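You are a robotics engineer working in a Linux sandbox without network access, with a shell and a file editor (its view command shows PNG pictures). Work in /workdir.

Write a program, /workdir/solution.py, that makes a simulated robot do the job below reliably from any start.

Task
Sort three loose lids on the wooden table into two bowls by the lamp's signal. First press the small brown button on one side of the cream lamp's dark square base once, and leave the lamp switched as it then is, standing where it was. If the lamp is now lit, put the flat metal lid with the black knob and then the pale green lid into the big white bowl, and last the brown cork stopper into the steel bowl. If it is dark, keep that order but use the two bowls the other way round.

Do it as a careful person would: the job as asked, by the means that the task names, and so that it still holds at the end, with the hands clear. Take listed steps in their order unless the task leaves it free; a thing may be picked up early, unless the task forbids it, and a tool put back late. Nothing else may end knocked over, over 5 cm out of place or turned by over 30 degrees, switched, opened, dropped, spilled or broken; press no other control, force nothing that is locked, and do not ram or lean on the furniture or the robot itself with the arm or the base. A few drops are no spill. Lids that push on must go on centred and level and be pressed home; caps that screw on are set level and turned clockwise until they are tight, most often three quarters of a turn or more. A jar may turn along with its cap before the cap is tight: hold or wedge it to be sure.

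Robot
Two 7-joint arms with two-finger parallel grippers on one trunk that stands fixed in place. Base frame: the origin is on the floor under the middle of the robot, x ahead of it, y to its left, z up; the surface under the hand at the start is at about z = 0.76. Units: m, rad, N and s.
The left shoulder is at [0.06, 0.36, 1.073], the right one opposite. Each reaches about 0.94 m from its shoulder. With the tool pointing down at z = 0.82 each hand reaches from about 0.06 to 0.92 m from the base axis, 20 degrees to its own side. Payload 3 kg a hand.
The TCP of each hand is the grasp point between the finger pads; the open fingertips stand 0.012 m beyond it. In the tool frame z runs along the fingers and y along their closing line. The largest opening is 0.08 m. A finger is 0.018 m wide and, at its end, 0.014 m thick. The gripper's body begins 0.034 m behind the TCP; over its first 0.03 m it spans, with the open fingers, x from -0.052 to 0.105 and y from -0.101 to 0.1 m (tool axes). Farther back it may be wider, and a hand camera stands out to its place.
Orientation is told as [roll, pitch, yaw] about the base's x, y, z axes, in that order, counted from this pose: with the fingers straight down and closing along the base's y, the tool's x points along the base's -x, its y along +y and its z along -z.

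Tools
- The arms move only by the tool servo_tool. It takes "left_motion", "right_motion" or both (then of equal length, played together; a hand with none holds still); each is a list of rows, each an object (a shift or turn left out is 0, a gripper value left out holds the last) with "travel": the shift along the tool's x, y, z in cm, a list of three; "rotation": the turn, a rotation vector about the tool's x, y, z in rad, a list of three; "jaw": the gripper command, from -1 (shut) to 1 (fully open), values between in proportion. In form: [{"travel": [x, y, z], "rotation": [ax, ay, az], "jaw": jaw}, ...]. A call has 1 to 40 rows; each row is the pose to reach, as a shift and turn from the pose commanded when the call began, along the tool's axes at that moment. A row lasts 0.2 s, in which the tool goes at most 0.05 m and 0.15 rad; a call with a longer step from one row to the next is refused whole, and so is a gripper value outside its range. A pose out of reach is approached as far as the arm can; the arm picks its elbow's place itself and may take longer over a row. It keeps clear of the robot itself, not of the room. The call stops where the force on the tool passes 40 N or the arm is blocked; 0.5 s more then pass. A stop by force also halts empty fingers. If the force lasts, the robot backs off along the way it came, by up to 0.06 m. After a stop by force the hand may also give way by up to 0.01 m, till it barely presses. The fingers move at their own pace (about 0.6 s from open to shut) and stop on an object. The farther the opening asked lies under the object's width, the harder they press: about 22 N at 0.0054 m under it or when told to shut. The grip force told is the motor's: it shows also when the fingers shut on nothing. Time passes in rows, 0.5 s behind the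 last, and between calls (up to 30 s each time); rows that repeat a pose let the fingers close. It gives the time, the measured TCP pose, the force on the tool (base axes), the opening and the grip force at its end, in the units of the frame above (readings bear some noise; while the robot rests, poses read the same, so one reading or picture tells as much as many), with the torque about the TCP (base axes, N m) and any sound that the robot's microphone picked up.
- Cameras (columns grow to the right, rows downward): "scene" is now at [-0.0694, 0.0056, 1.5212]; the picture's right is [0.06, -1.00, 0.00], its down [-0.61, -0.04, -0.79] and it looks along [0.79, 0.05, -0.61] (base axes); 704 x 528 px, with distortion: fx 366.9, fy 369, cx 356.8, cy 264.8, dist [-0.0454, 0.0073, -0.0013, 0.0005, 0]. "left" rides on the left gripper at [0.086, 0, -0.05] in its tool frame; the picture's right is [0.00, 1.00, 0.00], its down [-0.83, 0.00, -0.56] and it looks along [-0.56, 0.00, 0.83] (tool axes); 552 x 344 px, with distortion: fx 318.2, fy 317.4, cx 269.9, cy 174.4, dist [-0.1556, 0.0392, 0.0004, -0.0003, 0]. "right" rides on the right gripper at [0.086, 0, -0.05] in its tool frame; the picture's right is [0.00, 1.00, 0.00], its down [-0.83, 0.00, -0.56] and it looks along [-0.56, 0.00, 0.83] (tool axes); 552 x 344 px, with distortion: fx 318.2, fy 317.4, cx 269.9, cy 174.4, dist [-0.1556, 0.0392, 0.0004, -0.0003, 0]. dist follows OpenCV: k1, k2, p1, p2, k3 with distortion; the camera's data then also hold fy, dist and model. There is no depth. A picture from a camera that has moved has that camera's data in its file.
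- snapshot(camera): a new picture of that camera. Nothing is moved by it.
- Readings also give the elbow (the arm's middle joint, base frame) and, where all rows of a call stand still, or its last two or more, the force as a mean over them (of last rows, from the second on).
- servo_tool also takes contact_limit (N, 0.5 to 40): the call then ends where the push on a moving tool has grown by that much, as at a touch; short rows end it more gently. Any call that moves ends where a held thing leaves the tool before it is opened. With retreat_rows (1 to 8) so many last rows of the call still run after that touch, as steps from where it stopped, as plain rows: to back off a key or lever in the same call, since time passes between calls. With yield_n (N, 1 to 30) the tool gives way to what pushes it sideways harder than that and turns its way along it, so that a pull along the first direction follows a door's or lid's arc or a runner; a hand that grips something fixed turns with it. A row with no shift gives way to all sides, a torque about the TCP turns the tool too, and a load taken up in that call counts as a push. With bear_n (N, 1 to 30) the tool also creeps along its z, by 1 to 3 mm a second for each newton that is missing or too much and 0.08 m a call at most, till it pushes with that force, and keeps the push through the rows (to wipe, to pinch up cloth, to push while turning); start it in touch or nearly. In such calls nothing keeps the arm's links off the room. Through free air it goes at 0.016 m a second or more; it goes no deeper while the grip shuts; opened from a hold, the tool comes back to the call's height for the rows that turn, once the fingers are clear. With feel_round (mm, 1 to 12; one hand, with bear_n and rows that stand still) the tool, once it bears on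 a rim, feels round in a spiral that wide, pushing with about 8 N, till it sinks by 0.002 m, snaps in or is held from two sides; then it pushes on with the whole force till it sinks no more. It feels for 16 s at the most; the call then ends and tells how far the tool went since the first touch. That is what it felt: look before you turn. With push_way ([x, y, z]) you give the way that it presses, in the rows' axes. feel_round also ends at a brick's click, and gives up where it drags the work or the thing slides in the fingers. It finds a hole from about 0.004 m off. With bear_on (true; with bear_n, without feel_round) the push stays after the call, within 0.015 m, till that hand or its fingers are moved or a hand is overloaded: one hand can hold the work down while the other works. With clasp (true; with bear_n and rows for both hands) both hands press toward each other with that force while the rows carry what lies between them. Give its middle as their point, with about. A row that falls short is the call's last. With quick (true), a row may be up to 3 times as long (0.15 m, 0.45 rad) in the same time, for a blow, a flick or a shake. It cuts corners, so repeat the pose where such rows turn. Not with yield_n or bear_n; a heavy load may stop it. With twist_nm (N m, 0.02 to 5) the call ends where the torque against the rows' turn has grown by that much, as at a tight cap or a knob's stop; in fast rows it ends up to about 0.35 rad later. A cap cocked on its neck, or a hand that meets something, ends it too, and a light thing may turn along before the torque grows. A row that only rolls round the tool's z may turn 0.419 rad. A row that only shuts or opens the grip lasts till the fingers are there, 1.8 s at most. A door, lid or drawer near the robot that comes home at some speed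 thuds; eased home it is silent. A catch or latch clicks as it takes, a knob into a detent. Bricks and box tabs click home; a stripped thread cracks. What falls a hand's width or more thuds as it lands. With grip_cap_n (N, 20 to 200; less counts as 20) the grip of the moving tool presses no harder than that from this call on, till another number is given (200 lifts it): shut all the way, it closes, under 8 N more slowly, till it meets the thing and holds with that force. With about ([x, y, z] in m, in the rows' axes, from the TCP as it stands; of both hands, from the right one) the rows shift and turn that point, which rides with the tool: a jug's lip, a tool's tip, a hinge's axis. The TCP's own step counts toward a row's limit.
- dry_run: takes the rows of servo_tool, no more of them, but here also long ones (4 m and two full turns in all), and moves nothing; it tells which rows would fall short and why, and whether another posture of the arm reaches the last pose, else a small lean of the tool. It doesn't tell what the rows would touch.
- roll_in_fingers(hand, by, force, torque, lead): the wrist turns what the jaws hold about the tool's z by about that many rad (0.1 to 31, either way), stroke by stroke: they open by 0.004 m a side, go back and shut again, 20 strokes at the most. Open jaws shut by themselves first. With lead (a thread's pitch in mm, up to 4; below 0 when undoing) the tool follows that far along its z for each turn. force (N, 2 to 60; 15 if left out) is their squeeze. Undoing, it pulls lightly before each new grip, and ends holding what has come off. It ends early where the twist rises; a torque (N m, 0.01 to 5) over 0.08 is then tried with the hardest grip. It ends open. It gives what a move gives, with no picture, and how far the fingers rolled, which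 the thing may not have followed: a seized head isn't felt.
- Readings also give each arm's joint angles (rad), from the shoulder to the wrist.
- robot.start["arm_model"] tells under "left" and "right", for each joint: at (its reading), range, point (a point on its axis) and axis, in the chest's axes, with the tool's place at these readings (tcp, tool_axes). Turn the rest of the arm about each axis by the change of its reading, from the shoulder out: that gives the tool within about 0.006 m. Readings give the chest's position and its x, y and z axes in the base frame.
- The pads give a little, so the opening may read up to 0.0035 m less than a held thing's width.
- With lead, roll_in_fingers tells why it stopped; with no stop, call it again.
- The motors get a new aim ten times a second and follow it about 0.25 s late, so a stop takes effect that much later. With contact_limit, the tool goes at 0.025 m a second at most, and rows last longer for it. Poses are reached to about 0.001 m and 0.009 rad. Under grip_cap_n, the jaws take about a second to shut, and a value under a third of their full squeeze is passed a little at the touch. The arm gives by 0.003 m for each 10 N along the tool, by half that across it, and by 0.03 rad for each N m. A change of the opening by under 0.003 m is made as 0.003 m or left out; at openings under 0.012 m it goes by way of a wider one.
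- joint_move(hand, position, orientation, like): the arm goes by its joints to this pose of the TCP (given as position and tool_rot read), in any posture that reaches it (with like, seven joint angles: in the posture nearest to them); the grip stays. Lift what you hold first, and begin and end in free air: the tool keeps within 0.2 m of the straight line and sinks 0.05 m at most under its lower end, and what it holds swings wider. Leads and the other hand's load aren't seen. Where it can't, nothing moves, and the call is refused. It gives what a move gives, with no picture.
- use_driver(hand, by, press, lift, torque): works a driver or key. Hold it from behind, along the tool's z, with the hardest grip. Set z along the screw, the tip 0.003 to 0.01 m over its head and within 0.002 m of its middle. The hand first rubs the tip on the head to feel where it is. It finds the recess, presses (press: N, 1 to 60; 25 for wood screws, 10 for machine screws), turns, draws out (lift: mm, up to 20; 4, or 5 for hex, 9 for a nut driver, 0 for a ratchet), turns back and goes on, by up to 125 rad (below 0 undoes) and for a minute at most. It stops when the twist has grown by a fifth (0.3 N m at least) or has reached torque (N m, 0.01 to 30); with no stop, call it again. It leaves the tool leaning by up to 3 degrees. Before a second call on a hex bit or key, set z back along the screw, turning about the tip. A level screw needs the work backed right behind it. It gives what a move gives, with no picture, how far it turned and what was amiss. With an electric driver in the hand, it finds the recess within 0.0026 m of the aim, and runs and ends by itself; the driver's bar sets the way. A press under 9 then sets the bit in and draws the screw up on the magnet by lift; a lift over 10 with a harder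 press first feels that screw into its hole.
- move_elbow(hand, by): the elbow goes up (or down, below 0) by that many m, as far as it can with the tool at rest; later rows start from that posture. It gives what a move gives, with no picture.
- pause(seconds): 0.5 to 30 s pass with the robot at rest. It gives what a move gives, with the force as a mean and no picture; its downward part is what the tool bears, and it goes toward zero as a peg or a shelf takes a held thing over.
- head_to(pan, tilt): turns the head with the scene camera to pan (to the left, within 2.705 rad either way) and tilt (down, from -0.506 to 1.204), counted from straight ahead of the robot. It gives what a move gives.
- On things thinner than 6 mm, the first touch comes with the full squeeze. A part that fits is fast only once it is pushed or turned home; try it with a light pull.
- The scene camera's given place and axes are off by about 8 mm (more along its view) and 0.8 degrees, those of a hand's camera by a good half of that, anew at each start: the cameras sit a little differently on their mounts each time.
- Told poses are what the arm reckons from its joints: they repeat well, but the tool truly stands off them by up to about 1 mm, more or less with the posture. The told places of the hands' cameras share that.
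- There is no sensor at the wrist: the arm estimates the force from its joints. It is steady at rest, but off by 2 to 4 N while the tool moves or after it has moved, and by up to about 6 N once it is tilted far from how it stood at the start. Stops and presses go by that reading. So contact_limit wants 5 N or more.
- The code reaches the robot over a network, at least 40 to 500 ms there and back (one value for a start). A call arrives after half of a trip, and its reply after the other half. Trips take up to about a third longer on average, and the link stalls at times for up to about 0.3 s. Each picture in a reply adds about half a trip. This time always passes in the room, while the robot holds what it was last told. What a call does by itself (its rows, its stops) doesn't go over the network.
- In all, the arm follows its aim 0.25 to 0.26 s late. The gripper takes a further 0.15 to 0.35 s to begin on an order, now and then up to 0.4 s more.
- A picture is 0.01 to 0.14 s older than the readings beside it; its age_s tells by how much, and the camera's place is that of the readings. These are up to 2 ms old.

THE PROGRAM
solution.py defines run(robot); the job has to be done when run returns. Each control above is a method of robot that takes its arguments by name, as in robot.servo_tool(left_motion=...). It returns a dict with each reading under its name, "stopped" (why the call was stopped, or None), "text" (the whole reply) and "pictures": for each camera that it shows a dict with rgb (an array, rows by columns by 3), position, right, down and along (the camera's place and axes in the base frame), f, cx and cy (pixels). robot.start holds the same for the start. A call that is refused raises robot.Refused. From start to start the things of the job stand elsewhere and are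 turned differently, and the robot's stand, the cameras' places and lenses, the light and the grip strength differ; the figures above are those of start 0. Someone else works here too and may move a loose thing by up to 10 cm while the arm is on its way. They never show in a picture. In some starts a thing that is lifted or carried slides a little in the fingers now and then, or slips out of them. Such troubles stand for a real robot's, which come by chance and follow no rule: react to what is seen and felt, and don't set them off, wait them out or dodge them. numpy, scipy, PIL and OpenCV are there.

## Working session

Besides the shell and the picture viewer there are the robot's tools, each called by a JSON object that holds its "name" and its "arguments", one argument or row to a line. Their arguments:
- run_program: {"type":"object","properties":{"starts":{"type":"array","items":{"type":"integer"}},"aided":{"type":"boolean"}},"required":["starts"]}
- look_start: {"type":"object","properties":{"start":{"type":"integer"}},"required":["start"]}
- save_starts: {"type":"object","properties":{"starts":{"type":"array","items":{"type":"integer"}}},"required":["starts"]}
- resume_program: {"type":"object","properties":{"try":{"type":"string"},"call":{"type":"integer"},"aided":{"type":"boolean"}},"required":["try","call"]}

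Start 0 reads:
time: 0.0
left_position: [0.5283, 0.1697, 1.0989]
left_tool_rot: [0.0, 0.0, 0.0]
left_wrist_force: [0.0, 0.0, 0.0]
left_torque: [0.0, 0.0, 0.0]
left_gripper_width: 0.08
left_finger_force: 0.1
left_joint angles: [0.298, -0.147, 0.084, 2.164, 0.014, 1.124, 0.375]
left_elbow: [0.092, 0.3429, 1.398]
right_position: [0.5683, -0.2634, 1.0865]
right_tool_rot: [0.001, 0.002, 0.0]
right_wrist_force: [0.0, 0.0, 0.0]
right_torque: [0.0, 0.0, 0.0]
right_gripper_width: 0.08
right_finger_force: 0.0
right_joint angles: [0.101, -0.101, 0.086, 2.147, 0.009, 1.098, 0.18]
right_elbow: [0.109, -0.348, 1.3961]
chest position: [-0.0, -0.0001, 1.0729]
chest axes: [[1.0, 0.0, 0.0], [0.0, 1.0, 0.0], [0.0, 0.0, 1.0]]
head pan, tilt: [0.059, 0.658]
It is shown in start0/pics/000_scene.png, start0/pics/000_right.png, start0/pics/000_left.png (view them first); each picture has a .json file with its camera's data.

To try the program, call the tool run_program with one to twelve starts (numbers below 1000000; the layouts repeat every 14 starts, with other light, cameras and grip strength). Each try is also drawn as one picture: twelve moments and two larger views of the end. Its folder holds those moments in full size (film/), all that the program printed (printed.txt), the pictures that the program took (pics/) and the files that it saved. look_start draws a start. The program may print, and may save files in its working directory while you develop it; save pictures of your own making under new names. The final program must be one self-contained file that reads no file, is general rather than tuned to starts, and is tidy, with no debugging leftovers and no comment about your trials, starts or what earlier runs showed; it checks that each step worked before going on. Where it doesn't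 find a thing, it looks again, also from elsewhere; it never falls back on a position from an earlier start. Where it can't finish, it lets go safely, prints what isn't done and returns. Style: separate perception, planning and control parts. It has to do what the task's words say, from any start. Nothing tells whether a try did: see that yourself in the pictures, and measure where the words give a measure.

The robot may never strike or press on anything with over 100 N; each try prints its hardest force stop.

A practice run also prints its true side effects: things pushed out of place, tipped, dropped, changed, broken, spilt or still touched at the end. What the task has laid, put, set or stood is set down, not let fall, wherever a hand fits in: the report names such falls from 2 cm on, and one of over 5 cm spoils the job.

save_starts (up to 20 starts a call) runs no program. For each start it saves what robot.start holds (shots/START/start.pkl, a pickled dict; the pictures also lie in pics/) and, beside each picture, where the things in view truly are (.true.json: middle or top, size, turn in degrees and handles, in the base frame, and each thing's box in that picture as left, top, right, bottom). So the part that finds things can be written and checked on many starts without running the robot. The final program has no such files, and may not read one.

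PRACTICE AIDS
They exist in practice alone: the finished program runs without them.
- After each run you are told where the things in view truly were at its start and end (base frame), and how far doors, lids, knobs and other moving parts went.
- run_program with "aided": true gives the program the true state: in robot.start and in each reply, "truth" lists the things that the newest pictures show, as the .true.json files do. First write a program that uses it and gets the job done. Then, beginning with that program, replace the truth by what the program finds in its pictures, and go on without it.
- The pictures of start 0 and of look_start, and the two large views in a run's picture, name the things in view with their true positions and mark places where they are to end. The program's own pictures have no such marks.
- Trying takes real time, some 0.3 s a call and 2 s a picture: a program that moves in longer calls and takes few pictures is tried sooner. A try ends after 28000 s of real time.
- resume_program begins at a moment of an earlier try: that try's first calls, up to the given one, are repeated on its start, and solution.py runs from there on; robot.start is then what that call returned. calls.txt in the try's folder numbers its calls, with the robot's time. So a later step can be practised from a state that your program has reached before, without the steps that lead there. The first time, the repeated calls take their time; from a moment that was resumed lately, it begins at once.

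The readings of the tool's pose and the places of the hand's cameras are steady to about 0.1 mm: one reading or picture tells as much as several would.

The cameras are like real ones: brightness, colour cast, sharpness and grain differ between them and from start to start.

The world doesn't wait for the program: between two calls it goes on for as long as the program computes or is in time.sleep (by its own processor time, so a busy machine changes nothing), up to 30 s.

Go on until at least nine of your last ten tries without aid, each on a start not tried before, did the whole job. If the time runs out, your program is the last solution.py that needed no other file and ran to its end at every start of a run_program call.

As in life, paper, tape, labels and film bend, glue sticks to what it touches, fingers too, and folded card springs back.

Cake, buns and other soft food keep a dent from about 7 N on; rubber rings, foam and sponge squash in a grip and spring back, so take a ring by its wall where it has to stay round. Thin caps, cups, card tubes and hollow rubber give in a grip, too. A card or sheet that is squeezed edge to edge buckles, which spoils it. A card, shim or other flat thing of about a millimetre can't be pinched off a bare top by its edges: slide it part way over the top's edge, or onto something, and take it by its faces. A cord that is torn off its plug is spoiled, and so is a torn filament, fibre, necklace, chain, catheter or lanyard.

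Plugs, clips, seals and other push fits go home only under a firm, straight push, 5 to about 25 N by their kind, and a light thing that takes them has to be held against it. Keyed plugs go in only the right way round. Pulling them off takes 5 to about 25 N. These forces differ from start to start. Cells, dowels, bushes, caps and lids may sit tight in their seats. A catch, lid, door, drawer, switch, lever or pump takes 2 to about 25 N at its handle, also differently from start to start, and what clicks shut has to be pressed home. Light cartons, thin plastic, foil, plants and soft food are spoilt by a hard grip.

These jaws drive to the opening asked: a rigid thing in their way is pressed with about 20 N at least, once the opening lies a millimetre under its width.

```bash
cd /workdir; ls -laR . | head -50; cat start0/pics/*.json; nproc; python3 -c "import cv2,scipy,numpy,sys;print(cv2.__version__,scipy.__version__,numpy.__version__,sys.version)"; pip list 2>/dev/null
```

```text
.:
total 16
drwxr-xr-x  4 agent agent 4096 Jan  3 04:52 .
drwxr-xr-x 22 root  root  4096 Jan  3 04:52 ..
drwxr-xr-x  2 agent agent 4096 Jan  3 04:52 pics
drwxr-xr-x  3 agent agent 4096 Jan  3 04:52 start0

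./pics:
total 8
drwxr-xr-x 2 agent agent 4096 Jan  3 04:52 .
drwxr-xr-x 4 agent agent 4096 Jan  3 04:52 ..

./start0:
total 12
drwxr-xr-x 3 agent agent 4096 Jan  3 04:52 .
drwxr-xr-x 4 agent agent 4096 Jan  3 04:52 ..
drwxr-xr-x 2 agent agent 4096 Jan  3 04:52 pics

./start0/pics:
total 1112
drwxr-xr-x 2 agent agent   4096 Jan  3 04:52 .
drwxr-xr-x 3 agent agent   4096 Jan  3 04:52 ..
-rw-r--r-- 1 agent agent    274 Jan  1  1970 000_left.json
-rw-r--r-- 1 agent agent 251857 Jan  1  1970 000_left.png
-rw-r--r-- 1 agent agent    274 Jan  1  1970 000_right.json
-rw-r--r-- 1 agent agent 266664 Jan  1  1970 000_right.png
-rw-r--r-- 1 agent agent    277 Jan  1  1970 000_scene.json
-rw-r--r-- 1 agent agent 591582 Jan  1  1970 000_scene.png
{"position": [0.443, 0.1701, 1.1497], "right": [-0.0001, 1.0, 0.0009], "down": [0.8268, -0.0005, 0.5625], "along": [0.5625, 0.0008, -0.8268], "f": 318.2, "cx": 269.9, "cy": 174.4, "fy": 317.4, "dist": [-0.1556, 0.0392, 0.0004, -0.0003, 0], "model": "radial", "age_s": 0.073}{"position": [0.482, -0.2637, 1.1381], "right": [-0.0011, 1.0, 0.0007], "down": [0.8277, 0.0006, 0.5613], "along": [0.5613, 0.0012, -0.8277], "f": 318.2, "cx": 269.9, "cy": 174.4, "fy": 317.4, "dist": [-0.1556, 0.0392, 0.0004, -0.0003, 0], "model": "radial", "age_s": 0.073}{"position": [-0.0694, 0.0056, 1.5212], "right": [0.0599, -0.9982, 0.0], "down": [-0.611, -0.0367, -0.7908], "along": [0.7893, 0.0473, -0.6121], "f": 366.9, "cx": 356.8, "cy": 264.8, "fy": 369.0, "dist": [-0.0454, 0.0073, -0.0013, 0.0005, 0], "model": "radial", "age_s": 0.076}2
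4.12.0 1.16.1 2.3.5 3.13.15 (main, Aug  5 2026, 12:25:43) [GCC 15.3.0]
```

View /workdir/start0/pics/000_scene.png

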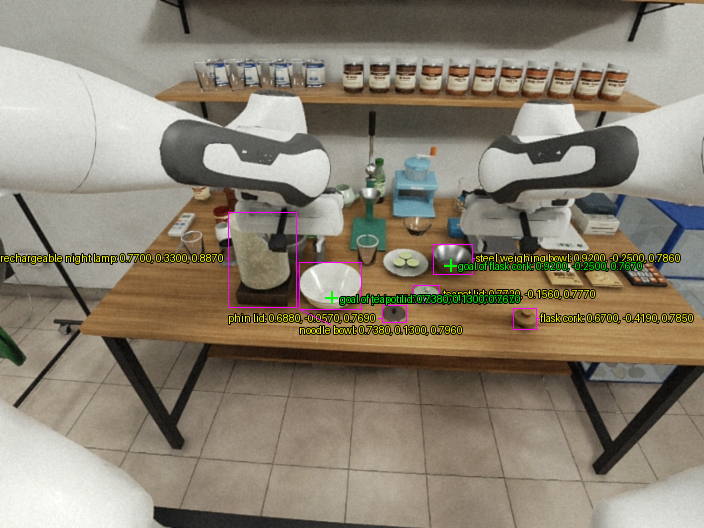

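View /workdir/start0/pics/000_right.png

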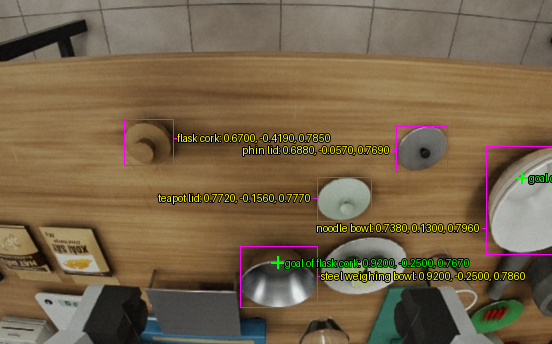

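View /workdir/start0/pics/000_left.png

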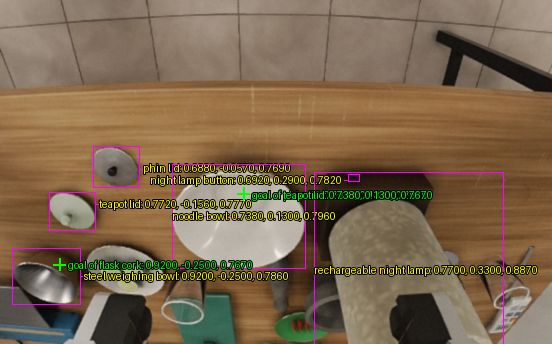

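{"name": "save_starts", "arguments": {
  "starts": [0,1,2,3,4,5,6,7,8,9,10,11,12,13,14,15,16,17,18,19]
}}

```text
shots/0: start.pkl, pics/000_scene.true.json, pics/000_right.true.json, pics/000_left.true.json
shots/1: start.pkl, pics/000_scene.true.json, pics/000_right.true.json, pics/000_left.true.json
shots/2: start.pkl, pics/000_scene.true.json, pics/000_right.true.json, pics/000_left.true.json
shots/3: start.pkl, pics/000_scene.true.json, pics/000_right.true.json, pics/000_left.true.json
shots/4: start.pkl, pics/000_scene.true.json, pics/000_right.true.json, pics/000_left.true.json
shots/5: start.pkl, pics/000_scene.true.json, pics/000_right.true.json, pics/000_left.true.json
shots/6: start.pkl, pics/000_scene.true.json, pics/000_right.true.json, pics/000_left.true.json
shots/7: start.pkl, pics/000_scene.true.json, pics/000_right.true.json, pics/000_left.true.json
shots/8: start.pkl, pics/000_scene.true.json, pics/000_right.true.json, pics/000_left.true.json
shots/9: start.pkl, pics/000_scene.true.json, pics/000_right.true.json, pics/000_left.true.json
shots/10: start.pkl, pics/000_scene.true.json, pics/000_right.true.json, pics/000_left.true.json
shots/11: start.pkl, pics/000_scene.true.json, pics/000_right.true.json, pics/000_left.true.json
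shots/12: start.pkl, pics/000_scene.true.json, pics/000_right.true.json, pics/000_left.true.json
shots/13: start.pkl, pics/000_scene.true.json, pics/000_right.true.json, pics/000_left.true.json
shots/14: start.pkl, pics/000_scene.true.json, pics/000_right.true.json, pics/000_left.true.json
shots/15: start.pkl, pics/000_scene.true.json, pics/000_right.true.json, pics/000_left.true.json
shots/16: start.pkl, pics/000_scene.true.json, pics/000_right.true.json, pics/000_left.true.json
shots/17: start.pkl, pics/000_scene.true.json, pics/000_right.true.json, pics/000_left.true.json
shots/18: start.pkl, pics/000_scene.true.json, pics/000_right.true.json, pics/000_left.true.json
shots/19: start.pkl, pics/000_scene.true.json, pics/000_right.true.json, pics/000_left.true.json
```

```bash
cd /workdir; ls shots/0 shots/0/pics; cat shots/0/pics/*.true.json; python3 -c "
import pickle
d=pickle.load(open('shots/0/start.pkl','rb'))
for k,v in d.items():
    if k=='pictures':
        for c,p in v.items(): print(c,{a:(b if a!='rgb' else b.shape) for a,b in p.items()})
    else: print(repr(k),repr(v))
"
```

```text
shots/0:
pics
start.pkl

shots/0/pics:
000_left.json
000_left.png
000_left.true.json
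000_right.json
000_right.png
000_right.true.json
000_scene.json
000_scene.png
000_scene.true.json
{"time_s": 0.0, "things": [{"name": "night lamp button", "centre": [0.692, 0.29, 0.782], "handles": [[0.69, 0.29, 0.782]], "moves": "slides", "axis": [1.0, 0.0, 0.0], "now": -0.0, "shut_open": [0.0, 0.002], "box": [348, 174, 359, 181]}, {"name": "phin lid", "centre": [0.688, -0.057, 0.769], "size": [0.07, 0.07, 0.018], "yaw": 82.0, "tilt": 0, "foot_top_z": [0.76, 0.778], "box": [93, 146, 139, 187]}, {"name": "noodle bowl", "centre": [0.738, 0.13, 0.796], "size": [0.18, 0.171, 0.071], "yaw": -95.0, "tilt": 0, "foot_top_z": [0.76, 0.831], "box": [172, 164, 305, 268]}, {"name": "teapot lid", "centre": [0.772, -0.156, 0.777], "size": [0.078, 0.078, 0.035], "yaw": -96.0, "tilt": 0, "foot_top_z": [0.76, 0.795], "box": [49, 192, 95, 230]}, {"name": "flask cork", "centre": [0.67, -0.419, 0.785], "size": [0.06, 0.06, 0.05], "yaw": -96.0, "tilt": 0, "foot_top_z": [0.76, 0.81]}, {"name": "steel weighing bowl", "centre": [0.92, -0.25, 0.786], "size": [0.124, 0.118, 0.051], "yaw": 3.0, "tilt": 0, "foot_top_z": [0.76, 0.811], "box": [12, 248, 80, 304]}, {"name": "rechargeable night lamp", "centre": [0.77, 0.33, 0.887], "size": [0.15, 0.15, 0.255], "yaw": -90.0, "tilt": 0, "foot_top_z": [0.76, 1.015], "box": [314, 172, 503, 371]}]}{"time_s": 0.0, "things": [{"name": "night lamp button", "centre": [0.692, 0.29, 0.782], "handles": [[0.69, 0.29, 0.782]], "moves": "slides", "axis": [1.0, 0.0, 0.0], "now": -0.0, "shut_open": [0.0, 0.002]}, {"name": "phin lid", "centre": [0.688, -0.057, 0.769], "size": [0.07, 0.07, 0.018], "yaw": 82.0, "tilt": 0, "foot_top_z": [0.76, 0.778], "box": [396, 126, 447, 171]}, {"name": "noodle bowl", "centre": [0.738, 0.13, 0.796], "size": [0.18, 0.171, 0.071], "yaw":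 -95.0, "tilt": 0, "foot_top_z": [0.76, 0.831], "box": [486, 146, 562, 254]}, {"name": "teapot lid", "centre": [0.772, -0.156, 0.777], "size": [0.078, 0.078, 0.035], "yaw": -96.0, "tilt": 0, "foot_top_z": [0.76, 0.795], "box": [317, 177, 371, 221]}, {"name": "flask cork", "centre": [0.67, -0.419, 0.785], "size": [0.06, 0.06, 0.05], "yaw": -96.0, "tilt": 0, "foot_top_z": [0.76, 0.81], "box": [124, 119, 173, 165]}, {"name": "steel weighing bowl", "centre": [0.92, -0.25, 0.786], "size": [0.124, 0.118, 0.051], "yaw": 3.0, "tilt": 0, "foot_top_z": [0.76, 0.811], "box": [240, 246, 317, 307]}, {"name": "rechargeable night lamp", "centre": [0.77, 0.33, 0.887], "size": [0.15, 0.15, 0.255], "yaw": -90.0, "tilt": 0, "foot_top_z": [0.76, 1.015]}]}{"time_s": 0.0, "things": [{"name": "night lamp button", "centre": [0.692, 0.29, 0.782], "handles": [[0.69, 0.29, 0.782]], "moves": "slides", "axis": [1.0, 0.0, 0.0], "now": -0.0, "shut_open": [0.0, 0.002]}, {"name": "phin lid", "centre": [0.688, -0.057, 0.769], "size": [0.07, 0.07, 0.018], "yaw": 82.0, "tilt": 0, "foot_top_z": [0.76, 0.778], "box": [382, 305, 406, 322]}, {"name": "noodle bowl", "centre": [0.738, 0.13, 0.796], "size": [0.18, 0.171, 0.071], "yaw": -95.0, "tilt": 0, "foot_top_z": [0.76, 0.831], "box": [299, 262, 361, 309]}, {"name": "teapot lid", "centre": [0.772, -0.156, 0.777], "size": [0.078, 0.078, 0.035], "yaw": -96.0, "tilt": 0, "foot_top_z": [0.76, 0.795], "box": [413, 285, 439, 303]}, {"name": "flask cork", "centre": [0.67, -0.419, 0.785], "size": [0.06, 0.06, 0.05], "yaw": -96.0, "tilt": 0, "foot_top_z": [0.76, 0.81], "box": [513, 308, 536, 329]}, {"name": "steel weighing bowl", "centre": [0.92, -0.25, 0.786], "size": [0.124, 0.118, 0.051], "yaw": 3.0, "tilt": 0, "foot_top_z": [0.76, 0.811], "box": [433, 244, 472, 274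]}, {"name": "rechargeable night lamp", "centre": [0.77, 0.33, 0.887], "size": [0.15, 0.15, 0.255], "yaw": -90.0, "tilt": 0, "foot_top_z": [0.76, 1.015], "box": [228, 212, 296, 307]}]}'stopped' None
'text' 'time: 0.0\nleft_position: [0.5283, 0.1697, 1.0989]\nleft_tool_rot: [0.0, 0.0, 0.0]\nleft_wrist_force: [0.0, 0.0, 0.0]\nleft_torque: [0.0, 0.0, 0.0]\nleft_gripper_width: 0.08\nleft_finger_force: 0.1\nleft_joint angles: [0.298, -0.147, 0.084, 2.164, 0.014, 1.124, 0.375]\nleft_elbow: [0.092, 0.3429, 1.398]\nright_position: [0.5683, -0.2634, 1.0865]\nright_tool_rot: [0.001, 0.002, 0.0]\nright_wrist_force: [0.0, 0.0, 0.0]\nright_torque: [0.0, 0.0, 0.0]\nright_gripper_width: 0.08\nright_finger_force: 0.0\nright_joint angles: [0.101, -0.101, 0.086, 2.147, 0.009, 1.098, 0.18]\nright_elbow: [0.109, -0.348, 1.3961]\nchest position: [-0.0, -0.0001, 1.0729]\nchest axes: [[1.0, 0.0, 0.0], [0.0, 1.0, 0.0], [0.0, 0.0, 1.0]]\nhead pan, tilt: [0.059, 0.658]'
'time' 0.0
'left_position' [0.5283, 0.1697, 1.0989]
'left_tool_rot' [0.0, 0.0, 0.0]
'left_wrist_force' [0.0, 0.0, 0.0]
'left_torque' [0.0, 0.0, 0.0]
'left_gripper_width' 0.08
'left_finger_force' 0.1
'left_joint angles' [0.298, -0.147, 0.084, 2.164, 0.014, 1.124, 0.375]
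'left_elbow' [0.092, 0.3429, 1.398]
'right_position' [0.5683, -0.2634, 1.0865]
'right_tool_rot' [0.001, 0.002, 0.0]
'right_wrist_force' [0.0, 0.0, 0.0]
'right_torque' [0.0, 0.0, 0.0]
'right_gripper_width' 0.08
'right_finger_force' 0.0
'right_joint angles' [0.101, -0.101, 0.086, 2.147, 0.009, 1.098, 0.18]
'right_elbow' [0.109, -0.348, 1.3961]
'chest position' [-0.0, -0.0001, 1.0729]
'chest axes' [[1.0, 0.0, 0.0], [0.0, 1.0, 0.0], [0.0, 0.0, 1.0]]
'head pan, tilt' [0.059, 0.658]
scene {'position': array([-0.0694,  0.0056,  1.5212]), 'right': array([ 0.0599, -0.9982,  0.    ]), 'down': array([-0.611 , -0.0367, -0.7908]), 'along': array([ 0.7893,  0.0473, -0.6121]), 'f': 366.9, 'cx': 356.8, 'cy': 264.8, 'fy': 369.0, 'dist': array([-0.0454,  0.0073, -0.0013,  0.0005,  0.    ]), 'model': 'radial', 'age_s': 0.076, 'rgb': (528, 704, 3)}
right {'position': array([ 0.482 , -0.2637,  1.1381]), 'right': array([-1.1e-03,  1.0e+00,  7.0e-04]), 'down': array([8.277e-01, 6.000e-04, 5.613e-01]), 'along': array([ 0.5613,  0.0012, -0.8277]), 'f': 318.2, 'cx': 269.9, 'cy': 174.4, 'fy': 317.4, 'dist': array([-0.1556,  0.0392,  0.0004, -0.0003,  0.    ]), 'model': 'radial', 'age_s': 0.073, 'rgb': (344, 552, 3)}
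left {'position': array([0.443 , 0.1701, 1.1497]), 'right': array([-1.e-04,  1.e+00,  9.e-04]), 'down': array([ 8.268e-01, -5.000e-04,  5.625e-01]), 'along': array([ 5.625e-01,  8.000e-04, -8.268e-01]), 'f': 318.2, 'cx': 269.9, 'cy': 174.4, 'fy': 317.4, 'dist': array([-0.1556,  0.0392,  0.0004, -0.0003,  0.    ]), 'model': 'radial', 'age_s': 0.073, 'rgb': (344, 552, 3)}
'arm_model' {'left': {'at': [0.29793, -0.14661, 0.08412, 2.16421, 0.01379, 1.12329, 0.37507], 'range': [[-2.86234, 2.86234], [-1.72788, 1.72788], [-2.86234, 2.86234], [0.10472, 3.03687], [-2.86234, 2.86234], [-0.57596, 3.12414], [-3.64774, 2.07694]], 'point': [[0.06, 0.36, 0.0], [0.06, 0.36, 0.0], [0.0159, 0.3736, 0.3126], [0.0916, 0.343, 0.3246], [0.4465, 0.202, 0.2329], [0.4465, 0.202, 0.2329], [0.5284, 0.1697, 0.1259]], 'axis': [[0.0, 0.0, -1.0], [0.2936, 0.9559, 0.0], [0.1396, -0.0429, -0.9893], [0.3721, 0.9281, 0.0123], [-0.8388, 0.3306, 0.4325], [0.3666, 0.9304, -0.0002], [-0.0002, 0.0003, 1.0]], 'slides': [False, False, False, False, False, False, False], 'tcp': [0.5284, 0.1697, 0.0259], 'tool_axes': [[-1.0, 0.0003, -0.0002], [0.0003, 1.0, -0.0003], [0.0002, -0.0003, -1.0]]}, 'right': {'at': [0.10071, -0.10105, 0.08465, 2.14623, 0.00942, 1.09729, 0.17994], 'range': [[-2.86234, 2.86234], [-1.72788, 1.72788], [-2.86234, 2.86234], [0.10472, 3.03687], [-2.86234, 2.86234], [-0.57596, 3.12414], [-3.64774, 2.07694]], 'point': [[0.06, -0.36, 0.0], [0.06, -0.36, 0.0], [0.0283, -0.3632, 0.3144], [0.1089, -0.348, 0.3227], [0.4819, -0.2791, 0.2205], [0.4819, -0.2791, 0.2205], [0.5683, -0.2634, 0.1134]], 'axis': [[0.0, 0.0, 1.0], [-0.1005, 0.9949, 0.0], [-0.1004, -0.0101, 0.9949], [-0.1839, 0.9829, -0.0085], [0.875, 0.1598, -0.4571], [-0.1797, 0.9837, -0.0002], [-0.0011, -0.0004, -1.0]], 'slides': [False, False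, False, False, False, False, False], 'tcp': [0.5682, -0.2634, 0.0134], 'tool_axes': [[-1.0, -0.0007, 0.0011], [-0.0007, 1.0, -0.0004], [-0.0011, -0.0004, -1.0]]}}
```

```bash
cd /workdir; cat > show_truth.py <<'E'
import json,pickle,sys
for s in range(20):
    d=pickle.load(open(f'shots/{s}/start.pkl','rb'))
    t=json.load(open(f'shots/{s}/pics/000_scene.true.json'))
    print(s,d['left_position'],d['right_position'],d['chest position'],d['head pan, tilt'],d['pictures']['scene']['position'],d['pictures']['scene']['f'],d['pictures']['left']['f'], d['pictures']['left']['rgb'].shape)
    for o in sorted(t['things'],key=lambda o:o['name']):
        print('    ',o['name'],o['centre'],o.get('size'),o.get('yaw'),o.get('axis'),o.get('foot_top_z'), 'box' in o)
E
python3 show_truth.py
python3 -c "
import cv2,numpy as np
for k in range(4):
    ims=[cv2.resize(cv2.imread(f'shots/{s}/pics/000_scene.png')[130:400,50:680],None,fx=1.5,fy=1.5,interpolation=cv2.INTER_CUBIC) for s in range(k*4,k*4+4)]
    cv2.imwrite(f'pics/m{k}.png',np.vstack([np.hstack(ims[:2]),np.hstack(ims[2:])]))
"
```

```text
0 [0.5283, 0.1697, 1.0989] [0.5683, -0.2634, 1.0865] [-0.0, -0.0001, 1.0729] [0.059, 0.658] [-0.0694  0.0056  1.5212] 366.9 318.2 (344, 552, 3)
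     flask cork [0.67, -0.419, 0.785] [0.06, 0.06, 0.05] -96.0 None [0.76, 0.81] True
     night lamp button [0.692, 0.29, 0.782] None None [1.0, 0.0, 0.0] None False
     noodle bowl [0.738, 0.13, 0.796] [0.18, 0.171, 0.071] -95.0 None [0.76, 0.831] True
     phin lid [0.688, -0.057, 0.769] [0.07, 0.07, 0.018] 82.0 None [0.76, 0.778] True
     rechargeable night lamp [0.77, 0.33, 0.887] [0.15, 0.15, 0.255] -90.0 None [0.76, 1.015] True
     steel weighing bowl [0.92, -0.25, 0.786] [0.124, 0.118, 0.051] 3.0 None [0.76, 0.811] True
     teapot lid [0.772, -0.156, 0.777] [0.078, 0.078, 0.035] -96.0 None [0.76, 0.795] True
1 [0.5388, 0.1961, 1.1258] [0.4937, -0.2257, 1.1078] [0.0, -0.0001, 1.0729] [0.049, 0.59] [-0.0667  0.0048  1.528 ] 341.1 318.2 (344, 552, 3)
     flask cork [0.667, -0.382, 0.785] [0.06, 0.06, 0.05] 111.0 None [0.76, 0.81] True
     night lamp button [0.692, 0.39, 0.782] None None [1.0, 0.0, 0.0] None False
     noodle bowl [0.77, 0.22, 0.796] [0.18, 0.171, 0.071] 0.0 None [0.76, 0.831] True
     phin lid [0.617, -0.014, 0.769] [0.07, 0.07, 0.018] 64.0 None [0.76, 0.778] True
     rechargeable night lamp [0.77, 0.43, 0.887] [0.15, 0.15, 0.255] -90.0 None [0.76, 1.015] True
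     steel weighing bowl [0.92, -0.15, 0.786] [0.124, 0.118, 0.051] 3.0 None [0.76, 0.811] True
     teapot lid [0.735, -0.051, 0.777] [0.078, 0.078, 0.035] 62.0 None [0.76, 0.795] True
2 [0.596, 0.1465, 1.1334] [0.4269, -0.2894, 1.0773] [-0.0001, 0.0002, 1.0729] [-0.199, 0.688] [-0.0724 -0.0185  1.5186] 334.5 318.2 (344, 552, 3)
     flask cork [0.591, -0.435, 0.785] [0.06, 0.06, 0.05] 145.0 None [0.76, 0.81] True
     juice glass [0.86, 0.03, 0.81] [0.07, 0.067, 0.1] 11.0 None [0.76, 0.86] True
     night lamp button [0.642, 0.29, 0.782] None None [1.0, 0.0, 0.0] None False
     noodle bowl [0.692, 0.1, 0.796] [0.18, 0.171, 0.071] 90.0 None [0.76, 0.831] True
     phin lid [0.6, -0.104, 0.769] [0.07, 0.07, 0.018] -172.0 None [0.76, 0.778] True
     rechargeable night lamp [0.72, 0.33, 0.887] [0.15, 0.15, 0.255] -90.0 None [0.76, 1.015] True
     steel weighing bowl [0.87, -0.25, 0.786] [0.124, 0.118, 0.051] 3.0 None [0.76, 0.811] True
     teapot lid [0.72, -0.13, 0.777] [0.078, 0.078, 0.035] 0.0 None [0.76, 0.795] True
3 [0.6775, 0.1324, 1.0721] [0.527, -0.3355, 1.1166] [0.0002, 0.0001, 1.0729] [-0.215, 0.696] [-0.073  -0.0199  1.5177] 302.8 318.2 (344, 552, 3)
     flask cork [0.717, -0.513, 0.785] [0.06, 0.06, 0.05] -57.0 None [0.76, 0.81] True
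     juice glass [0.86, -0.02, 0.81] [0.07, 0.067, 0.1] 11.0 None [0.76, 0.86] True
     lime half [0.857, -0.127, 0.774] [0.042, 0.042, 0.02] -9.0 None [0.764, 0.784] True
     night lamp button [0.642, 0.24, 0.782] None None [1.0, 0.0, 0.0] None False
     noodle bowl [0.697, 0.065, 0.796] [0.18, 0.171, 0.071] 85.0 None [0.76, 0.831] True
     phin lid [0.613, -0.098, 0.769] [0.07, 0.07, 0.018] 37.0 None [0.76, 0.778] True
     rechargeable night lamp [0.72, 0.28, 0.887] [0.15, 0.15, 0.255] -90.0 None [0.76, 1.015] True
     steel weighing bowl [0.87, -0.3, 0.786] [0.124, 0.118, 0.051] 3.0 None [0.76, 0.811] True
     stone mortar [0.9, 0.25, 0.8] [0.128, 0.122, 0.079] 0.0 None [0.76, 0.839] True
     stone pestle [0.89, 0.142, 0.778] [0.16, 0.039, 0.039] 4.0 None [0.754, 0.802] True
     teapot lid [0.72, -0.18, 0.777] [0.078, 0.078, 0.035] 0.0 None [0.76, 0.795] True
4 [0.5717, 0.1278, 1.1014] [0.4407, -0.3267, 1.08] [0.0, -0.0001, 1.073] [0.007, 0.634] [-6.8200e-02  7.0000e-04  1.5237e+00] 360.1 318.2 (344, 552, 3)
     flask cork [0.751, -0.485, 0.785] [0.06, 0.06, 0.05] -56.0 None [0.76, 0.81] True
     juice glass [0.86, -0.02, 0.81] [0.07, 0.067, 0.1] 11.0 None [0.76, 0.86] True
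     night lamp button [0.642, 0.24, 0.782] None None [1.0, 0.0, 0.0] None False
     noodle bowl [0.617, 0.026, 0.796] [0.18, 0.171, 0.071] 110.0 None [0.76, 0.831] True
     phin lid [0.574, -0.143, 0.769] [0.07, 0.07, 0.018] -171.0 None [0.76, 0.778] True
     rechargeable night lamp [0.72, 0.28, 0.887] [0.15, 0.15, 0.255] -90.0 None [0.76, 1.015] True
     steel weighing bowl [0.87, -0.3, 0.786] [0.124, 0.118, 0.051] 3.0 None [0.76, 0.811] True
     stone pestle [0.89, 0.142, 0.778] [0.16, 0.039, 0.039] 4.0 None [0.754, 0.802] True
     teapot lid [0.679, -0.213, 0.777] [0.078, 0.078, 0.035] -5.0 None [0.76, 0.795] True
5 [0.505, 0.0925, 1.1361] [0.5238, -0.3746, 1.0663] [0.0001, -0.0, 1.073] [-0.133, 0.827] [-0.0784 -0.0114  1.5059] 315.6 318.2 (344, 552, 3)
     flask cork [0.815, -0.471, 0.785] [0.06, 0.06, 0.05] -105.0 None [0.76, 0.81] True
     night lamp button [0.642, 0.19, 0.782] None None [1.0, 0.0, 0.0] None False
     noodle bowl [0.72, 0.02, 0.796] [0.18, 0.171, 0.071] 0.0 None [0.76, 0.831] True
     phin lid [0.568, -0.096, 0.769] [0.07, 0.07, 0.018] -81.0 None [0.76, 0.778] True
     rechargeable night lamp [0.72, 0.23, 0.887] [0.15, 0.15, 0.255] -90.0 None [0.76, 1.015] True
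     steel weighing bowl [0.87, -0.35, 0.786] [0.124, 0.118, 0.051] 3.0 None [0.76, 0.811] True
     teapot lid [0.699, -0.234, 0.777] [0.078, 0.078, 0.035] -82.0 None [0.76, 0.795] True
6 [0.407, 0.0514, 1.0564] [0.3786, -0.3519, 1.1296] [0.0, -0.0, 1.0728] [-0.096, 0.754] [-0.074  -0.0086  1.5125] 364.8 318.2 (344, 552, 3)
     flask cork [0.711, -0.584, 0.785] [0.06, 0.06, 0.05] -70.0 None [0.76, 0.81] True
     night lamp button [0.642, 0.19, 0.782] None None [1.0, 0.0, 0.0] None True
     noodle bowl [0.72, 0.02, 0.796] [0.18, 0.171, 0.071] 0.0 None [0.76, 0.831] True
     phin lid [0.687, -0.122, 0.769] [0.07, 0.07, 0.018] 85.0 None [0.76, 0.778] True
     rechargeable night lamp [0.72, 0.23, 0.887] [0.15, 0.15, 0.255] -90.0 None [0.76, 1.015] True
     steel weighing bowl [0.81, -0.453, 0.786] [0.124, 0.118, 0.051] 179.0 None [0.76, 0.811] True
     teapot lid [0.73, -0.338, 0.777] [0.078, 0.078, 0.035] 88.0 None [0.76, 0.795] True
7 [0.5252, 0.1845, 1.1524] [0.5633, -0.2969, 1.1291] [-0.0, -0.0001, 1.073] [-0.262, 0.703] [-0.0744 -0.024   1.517 ] 320.5 318.2 (344, 552, 3)
     flask cork [0.743, -0.33, 0.785] [0.06, 0.06, 0.05] -5.0 None [0.76, 0.81] True
     night lamp button [0.642, 0.24, 0.782] None None [1.0, 0.0, 0.0] None False
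     noodle bowl [0.72, 0.07, 0.796] [0.18, 0.171, 0.071] 0.0 None [0.76, 0.831] True
     phin lid [0.65, -0.078, 0.769] [0.07, 0.07, 0.018] -113.0 None [0.76, 0.778] True
     rechargeable night lamp [0.72, 0.28, 0.887] [0.15, 0.15, 0.255] -90.0 None [0.76, 1.015] True
     steel weighing bowl [0.87, -0.3, 0.786] [0.124, 0.118, 0.051] 3.0 None [0.76, 0.811] True
     teapot lid [0.708, -0.196, 0.777] [0.078, 0.078, 0.035] -113.0 None [0.76, 0.795] True
8 [0.5686, 0.1222, 1.0798] [0.4848, -0.3744, 1.1078] [-0.0001, -0.0, 1.073] [-0.086, 0.805] [-0.0767 -0.0076  1.508 ] 336.3 318.2 (344, 552, 3)
     flask cork [0.745, -0.477, 0.785] [0.06, 0.06, 0.05] -135.0 None [0.76, 0.81] True
     juice glass [0.86, -0.02, 0.81] [0.07, 0.067, 0.1] 11.0 None [0.76, 0.86] True
     night lamp button [0.642, 0.24, 0.782] None None [1.0, 0.0, 0.0] None False
     noodle bowl [0.72, 0.07, 0.796] [0.18, 0.171, 0.071] 0.0 None [0.76, 0.831] True
     phin lid [0.582, -0.103, 0.769] [0.07, 0.07, 0.018] 67.0 None [0.76, 0.778] True
     rechargeable night lamp [0.72, 0.28, 0.887] [0.15, 0.15, 0.255] -90.0 None [0.76, 1.015] True
     steel weighing bowl [0.87, -0.3, 0.786] [0.124, 0.118, 0.051] 3.0 None [0.76, 0.811] True
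     stone pestle [0.89, 0.142, 0.778] [0.16, 0.039, 0.039] 4.0 None [0.754, 0.802] True
     teapot lid [0.719, -0.149, 0.777] [0.078, 0.078, 0.035] -20.0 None [0.76, 0.795] True
9 [0.4229, 0.571, 1.1179] [0.416, -0.3516, 1.1112] [0.0002, -0.0, 1.073] [0.061, 0.66] [-0.0695  0.0058  1.5211] 307.9 318.2 (344, 552, 3)
     flask cork [0.63, -0.44, 0.785] [0.06, 0.06, 0.05] 92.0 None [0.76, 0.81] True
     night lamp button [0.642, 0.19, 0.782] None None [1.0, 0.0, 0.0] None False
     noodle bowl [0.72, 0.02, 0.796] [0.18, 0.171, 0.071] 0.0 None [0.76, 0.831] True
     phin lid [0.556, -0.098, 0.769] [0.07, 0.07, 0.018] -94.0 None [0.76, 0.778] True
     steel weighing bowl [0.87, -0.35, 0.786] [0.124, 0.118, 0.051] 3.0 None [0.76, 0.811] True
     teapot lid [0.68, -0.243, 0.777] [0.078, 0.078, 0.035] 3.0 None [0.76, 0.795] True
10 [0.5895, 0.226, 1.1338] [0.4788, -0.2048, 1.1045] [0.0001, -0.0002, 1.0727] [0.15, 0.757] [-0.0748  0.0135  1.5121] 385.2 318.2 (344, 552, 3)
     flask cork [0.618, -0.248, 0.785] [0.06, 0.06, 0.05] 96.0 None [0.76, 0.81] True
     night lamp button [0.642, 0.29, 0.782] None None [1.0, 0.0, 0.0] None False
     noodle bowl [0.72, 0.12, 0.796] [0.18, 0.171, 0.071] 0.0 None [0.76, 0.831] True
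     phin lid [0.581, -0.022, 0.769] [0.07, 0.07, 0.018] -4.0 None [0.76, 0.778] True
     rechargeable night lamp [0.72, 0.33, 0.887] [0.15, 0.15, 0.255] -90.0 None [0.76, 1.015] True
     steel weighing bowl [0.87, -0.25, 0.786] [0.124, 0.118, 0.051] 3.0 None [0.76, 0.811] True
     teapot lid [0.679, -0.143, 0.777] [0.078, 0.078, 0.035] -154.0 None [0.76, 0.795] True
11 [0.407, 0.0523, 1.0921] [0.5602, -0.3812, 1.0814] [0.0001, -0.0001, 1.073] [0.042, 0.684] [-0.0704  0.0039  1.5188] 293.8 318.2 (344, 552, 3)
     flask cork [0.75, -0.502, 0.785] [0.06, 0.06, 0.05] -58.0 None [0.76, 0.81] True
     night lamp button [0.642, 0.24, 0.782] None None [1.0, 0.0, 0.0] None False
     noodle bowl [0.627, 0.033, 0.796] [0.18, 0.171, 0.071] 87.0 None [0.76, 0.831] True
     phin lid [0.591, -0.146, 0.769] [0.07, 0.07, 0.018] 148.0 None [0.76, 0.778] True
     rechargeable night lamp [0.72, 0.28, 0.887] [0.15, 0.15, 0.255] -90.0 None [0.76, 1.015] True
     steel weighing bowl [0.87, -0.3, 0.786] [0.124, 0.118, 0.051] 3.0 None [0.76, 0.811] True
     teapot lid [0.702, -0.197, 0.777] [0.078, 0.078, 0.035] -110.0 None [0.76, 0.795] True
12 [0.5444, 0.1245, 1.151] [0.4571, -0.347, 1.0433] [0.0001, 0.0001, 1.073] [-0.318, 0.796] [-0.0802 -0.0276  1.5087] 296.5 318.2 (344, 552, 3)
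     flask cork [0.655, -0.314, 0.785] [0.06, 0.06, 0.05] -77.0 None [0.76, 0.81] True
     night lamp button [0.642, 0.24, 0.782] None None [1.0, 0.0, 0.0] None False
     noodle bowl [0.72, 0.07, 0.796] [0.18, 0.171, 0.071] 0.0 None [0.76, 0.831] True
     phin lid [0.572, -0.16, 0.769] [0.07, 0.07, 0.018] -86.0 None [0.76, 0.778] True
     rechargeable night lamp [0.72, 0.28, 0.887] [0.15, 0.15, 0.255] -90.0 None [0.76, 1.015] True
     steel weighing bowl [0.793, -0.357, 0.786] [0.124, 0.118, 0.051] 6.0 None [0.76, 0.811] True
     teapot lid [0.71, -0.205, 0.777] [0.078, 0.078, 0.035] -95.0 None [0.76, 0.795] True
13 [0.5709, 0.1614, 1.108] [0.5353, -0.3418, 1.0771] [0.0, -0.0002, 1.0729] [-0.202, 0.843] [-0.0803 -0.0172  1.5045] 288.2 318.2 (344, 552, 3)
     flask cork [0.886, -0.452, 0.785] [0.06, 0.06, 0.05] -106.0 None [0.76, 0.81] True
     night lamp button [0.692, 0.24, 0.782] None None [1.0, 0.0, 0.0] None False
     noodle bowl [0.77, 0.07, 0.796] [0.18, 0.171, 0.071] 0.0 None [0.76, 0.831] True
     phin lid [0.611, -0.13, 0.769] [0.07, 0.07, 0.018] -13.0 None [0.76, 0.778] True
     rechargeable night lamp [0.77, 0.28, 0.887] [0.15, 0.15, 0.255] -90.0 None [0.76, 1.015] True
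     steel weighing bowl [0.92, -0.3, 0.786] [0.124, 0.118, 0.051] 3.0 None [0.76, 0.811] True
     teapot lid [0.688, -0.234, 0.777] [0.078, 0.078, 0.035] -84.0 None [0.76, 0.795] True
14 [0.5548, 0.1177, 1.0553] [0.4981, -0.3039, 1.0464] [-0.0, -0.0, 1.0729] [0.08, 0.578] [-0.0665  0.0078  1.529 ] 337.0 318.2 (344, 552, 3)
     flask cork [0.67, -0.419, 0.785] [0.06, 0.06, 0.05] -96.0 None [0.76, 0.81] True
     juice glass [0.91, 0.03, 0.81] [0.07, 0.067, 0.1] 11.0 None [0.76, 0.86] True
     night lamp button [0.692, 0.29, 0.782] None None [1.0, 0.0, 0.0] None False
     noodle bowl [0.738, 0.13, 0.796] [0.18, 0.171, 0.071] -95.0 None [0.76, 0.831] True
     phin lid [0.688, -0.057, 0.769] [0.07, 0.07, 0.018] 82.0 None [0.76, 0.778] True
     rechargeable night lamp [0.77, 0.33, 0.887] [0.15, 0.15, 0.255] -90.0 None [0.76, 1.015] True
     steel weighing bowl [0.92, -0.25, 0.786] [0.124, 0.118, 0.051] 3.0 None [0.76, 0.811] True
     teapot lid [0.772, -0.156, 0.777] [0.078, 0.078, 0.035] -96.0 None [0.76, 0.795] True
15 [0.6245, 0.2213, 1.0677] [0.6179, -0.2429, 1.0649] [0.0, 0.0, 1.0728] [0.051, 0.77] [-0.0746  0.0045  1.511 ] 287.6 318.2 (344, 552, 3)
     flask cork [0.667, -0.382, 0.785] [0.06, 0.06, 0.05] 111.0 None [0.76, 0.81] True
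     juice glass [0.91, 0.13, 0.81] [0.07, 0.067, 0.1] 11.0 None [0.76, 0.86] True
     night lamp button [0.692, 0.39, 0.782] None None [1.0, 0.0, 0.0] None False
     noodle bowl [0.77, 0.22, 0.796] [0.18, 0.171, 0.071] 0.0 None [0.76, 0.831] True
     phin lid [0.617, -0.014, 0.769] [0.07, 0.07, 0.018] 64.0 None [0.76, 0.778] True
     rechargeable night lamp [0.77, 0.43, 0.887] [0.15, 0.15, 0.255] -90.0 None [0.76, 1.015] True
     steel weighing bowl [0.92, -0.15, 0.786] [0.124, 0.118, 0.051] 3.0 None [0.76, 0.811] True
     stone pestle [0.94, 0.292, 0.778] [0.16, 0.039, 0.039] 4.0 None [0.754, 0.802] True
     teapot lid [0.735, -0.051, 0.777] [0.078, 0.078, 0.035] 62.0 None [0.76, 0.795] True
16 [0.5074, 0.1787, 1.147] [0.6065, -0.31, 1.1392] [0.0001, 0.0001, 1.0729] [-0.154, 0.614] [-0.0686 -0.0148  1.5255] 327.2 318.2 (344, 552, 3)
     flask cork [0.591, -0.435, 0.785] [0.06, 0.06, 0.05] 145.0 None [0.76, 0.81] True
     night lamp button [0.642, 0.29, 0.782] None None [1.0, 0.0, 0.0] None False
     noodle bowl [0.692, 0.1, 0.796] [0.18, 0.171, 0.071] 90.0 None [0.76, 0.831] True
     phin lid [0.6, -0.104, 0.769] [0.07, 0.07, 0.018] -172.0 None [0.76, 0.778] True
     rechargeable night lamp [0.72, 0.33, 0.887] [0.15, 0.15, 0.255] -90.0 None [0.76, 1.015] True
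     steel weighing bowl [0.87, -0.25, 0.786] [0.124, 0.118, 0.051] 3.0 None [0.76, 0.811] True
     teapot lid [0.72, -0.13, 0.777] [0.078, 0.078, 0.035] 0.0 None [0.76, 0.795] True
17 [0.6658, 0.1977, 1.1133] [0.4014, -0.3209, 1.079] [-0.0001, 0.0, 1.073] [-0.084, 0.869] [-0.0804 -0.007   1.5024] 297.4 318.2 (344, 552, 3)
     flask cork [0.717, -0.513, 0.785] [0.06, 0.06, 0.05] -57.0 None [0.76, 0.81] True
     juice glass [0.86, -0.02, 0.81] [0.07, 0.067, 0.1] 11.0 None [0.76, 0.86] True
     night lamp button [0.642, 0.24, 0.782] None None [1.0, 0.0, 0.0] None False
     noodle bowl [0.697, 0.065, 0.796] [0.18, 0.171, 0.071] 85.0 None [0.76, 0.831] True
     phin lid [0.613, -0.098, 0.769] [0.07, 0.07, 0.018] 37.0 None [0.76, 0.778] True
     rechargeable night lamp [0.72, 0.28, 0.887] [0.15, 0.15, 0.255] -90.0 None [0.76, 1.015] True
     steel weighing bowl [0.87, -0.3, 0.786] [0.124, 0.118, 0.051] 3.0 None [0.76, 0.811] True
     stone mortar [0.9, 0.25, 0.8] [0.128, 0.122, 0.079] 0.0 None [0.76, 0.839] True
     stone pestle [0.89, 0.142, 0.778] [0.16, 0.039, 0.039] 4.0 None [0.754, 0.802] True
     teapot lid [0.72, -0.18, 0.777] [0.078, 0.078, 0.035] 0.0 None [0.76, 0.795] True
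18 [0.529, 0.1062, 1.1245] [0.4789, -0.323, 1.1072] [-0.0001, 0.0, 1.073] [-0.093, 0.641] [-0.0689 -0.0088  1.523 ] 341.2 318.2 (344, 552, 3)
     flask cork [0.751, -0.485, 0.785] [0.06, 0.06, 0.05] -56.0 None [0.76, 0.81] True
     night lamp button [0.642, 0.24, 0.782] None None [1.0, 0.0, 0.0] None False
     noodle bowl [0.617, 0.026, 0.796] [0.18, 0.171, 0.071] 110.0 None [0.76, 0.831] True
     phin lid [0.574, -0.143, 0.769] [0.07, 0.07, 0.018] -171.0 None [0.76, 0.778] True
     rechargeable night lamp [0.72, 0.28, 0.887] [0.15, 0.15, 0.255] -90.0 None [0.76, 1.015] True
     steel weighing bowl [0.87, -0.3, 0.786] [0.124, 0.118, 0.051] 3.0 None [0.76, 0.811] True
     teapot lid [0.679, -0.213, 0.777] [0.078, 0.078, 0.035] -5.0 None [0.76, 0.795] True
19 [0.5534, 0.1241, 1.0566] [0.5642, -0.3584, 1.0746] [0.0001, -0.0001, 1.0732] [-0.222, 0.66] [-0.0717 -0.0208  1.5211] 347.4 318.2 (344, 552, 3)
     flask cork [0.815, -0.471, 0.785] [0.06, 0.06, 0.05] -105.0 None [0.76, 0.81] True
     juice glass [0.86, -0.07, 0.81] [0.07, 0.067, 0.1] 11.0 None [0.76, 0.86] True
     lime half [0.857, -0.223, 0.774] [0.042, 0.042, 0.02] -11.0 None [0.764, 0.784] True
     night lamp button [0.642, 0.19, 0.782] None None [1.0, 0.0, 0.0] None True
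     noodle bowl [0.72, 0.02, 0.796] [0.18, 0.171, 0.071] 0.0 None [0.76, 0.831] True
     phin lid [0.568, -0.096, 0.769] [0.07, 0.07, 0.018] -81.0 None [0.76, 0.778] True
     rechargeable night lamp [0.72, 0.23, 0.887] [0.15, 0.15, 0.255] -90.0 None [0.76, 1.015] True
     steel weighing bowl [0.87, -0.35, 0.786] [0.124, 0.118, 0.051] 3.0 None [0.76, 0.811] True
     stone mortar [0.9, 0.2, 0.8] [0.128, 0.122, 0.079] 0.0 None [0.76, 0.839] True
     stone pestle [0.89, 0.092, 0.778] [0.16, 0.039, 0.039] 4.0 None [0.754, 0.802] True
     teapot lid [0.699, -0.234, 0.777] [0.078, 0.078, 0.035] -82.0 None [0.76, 0.795] True
```

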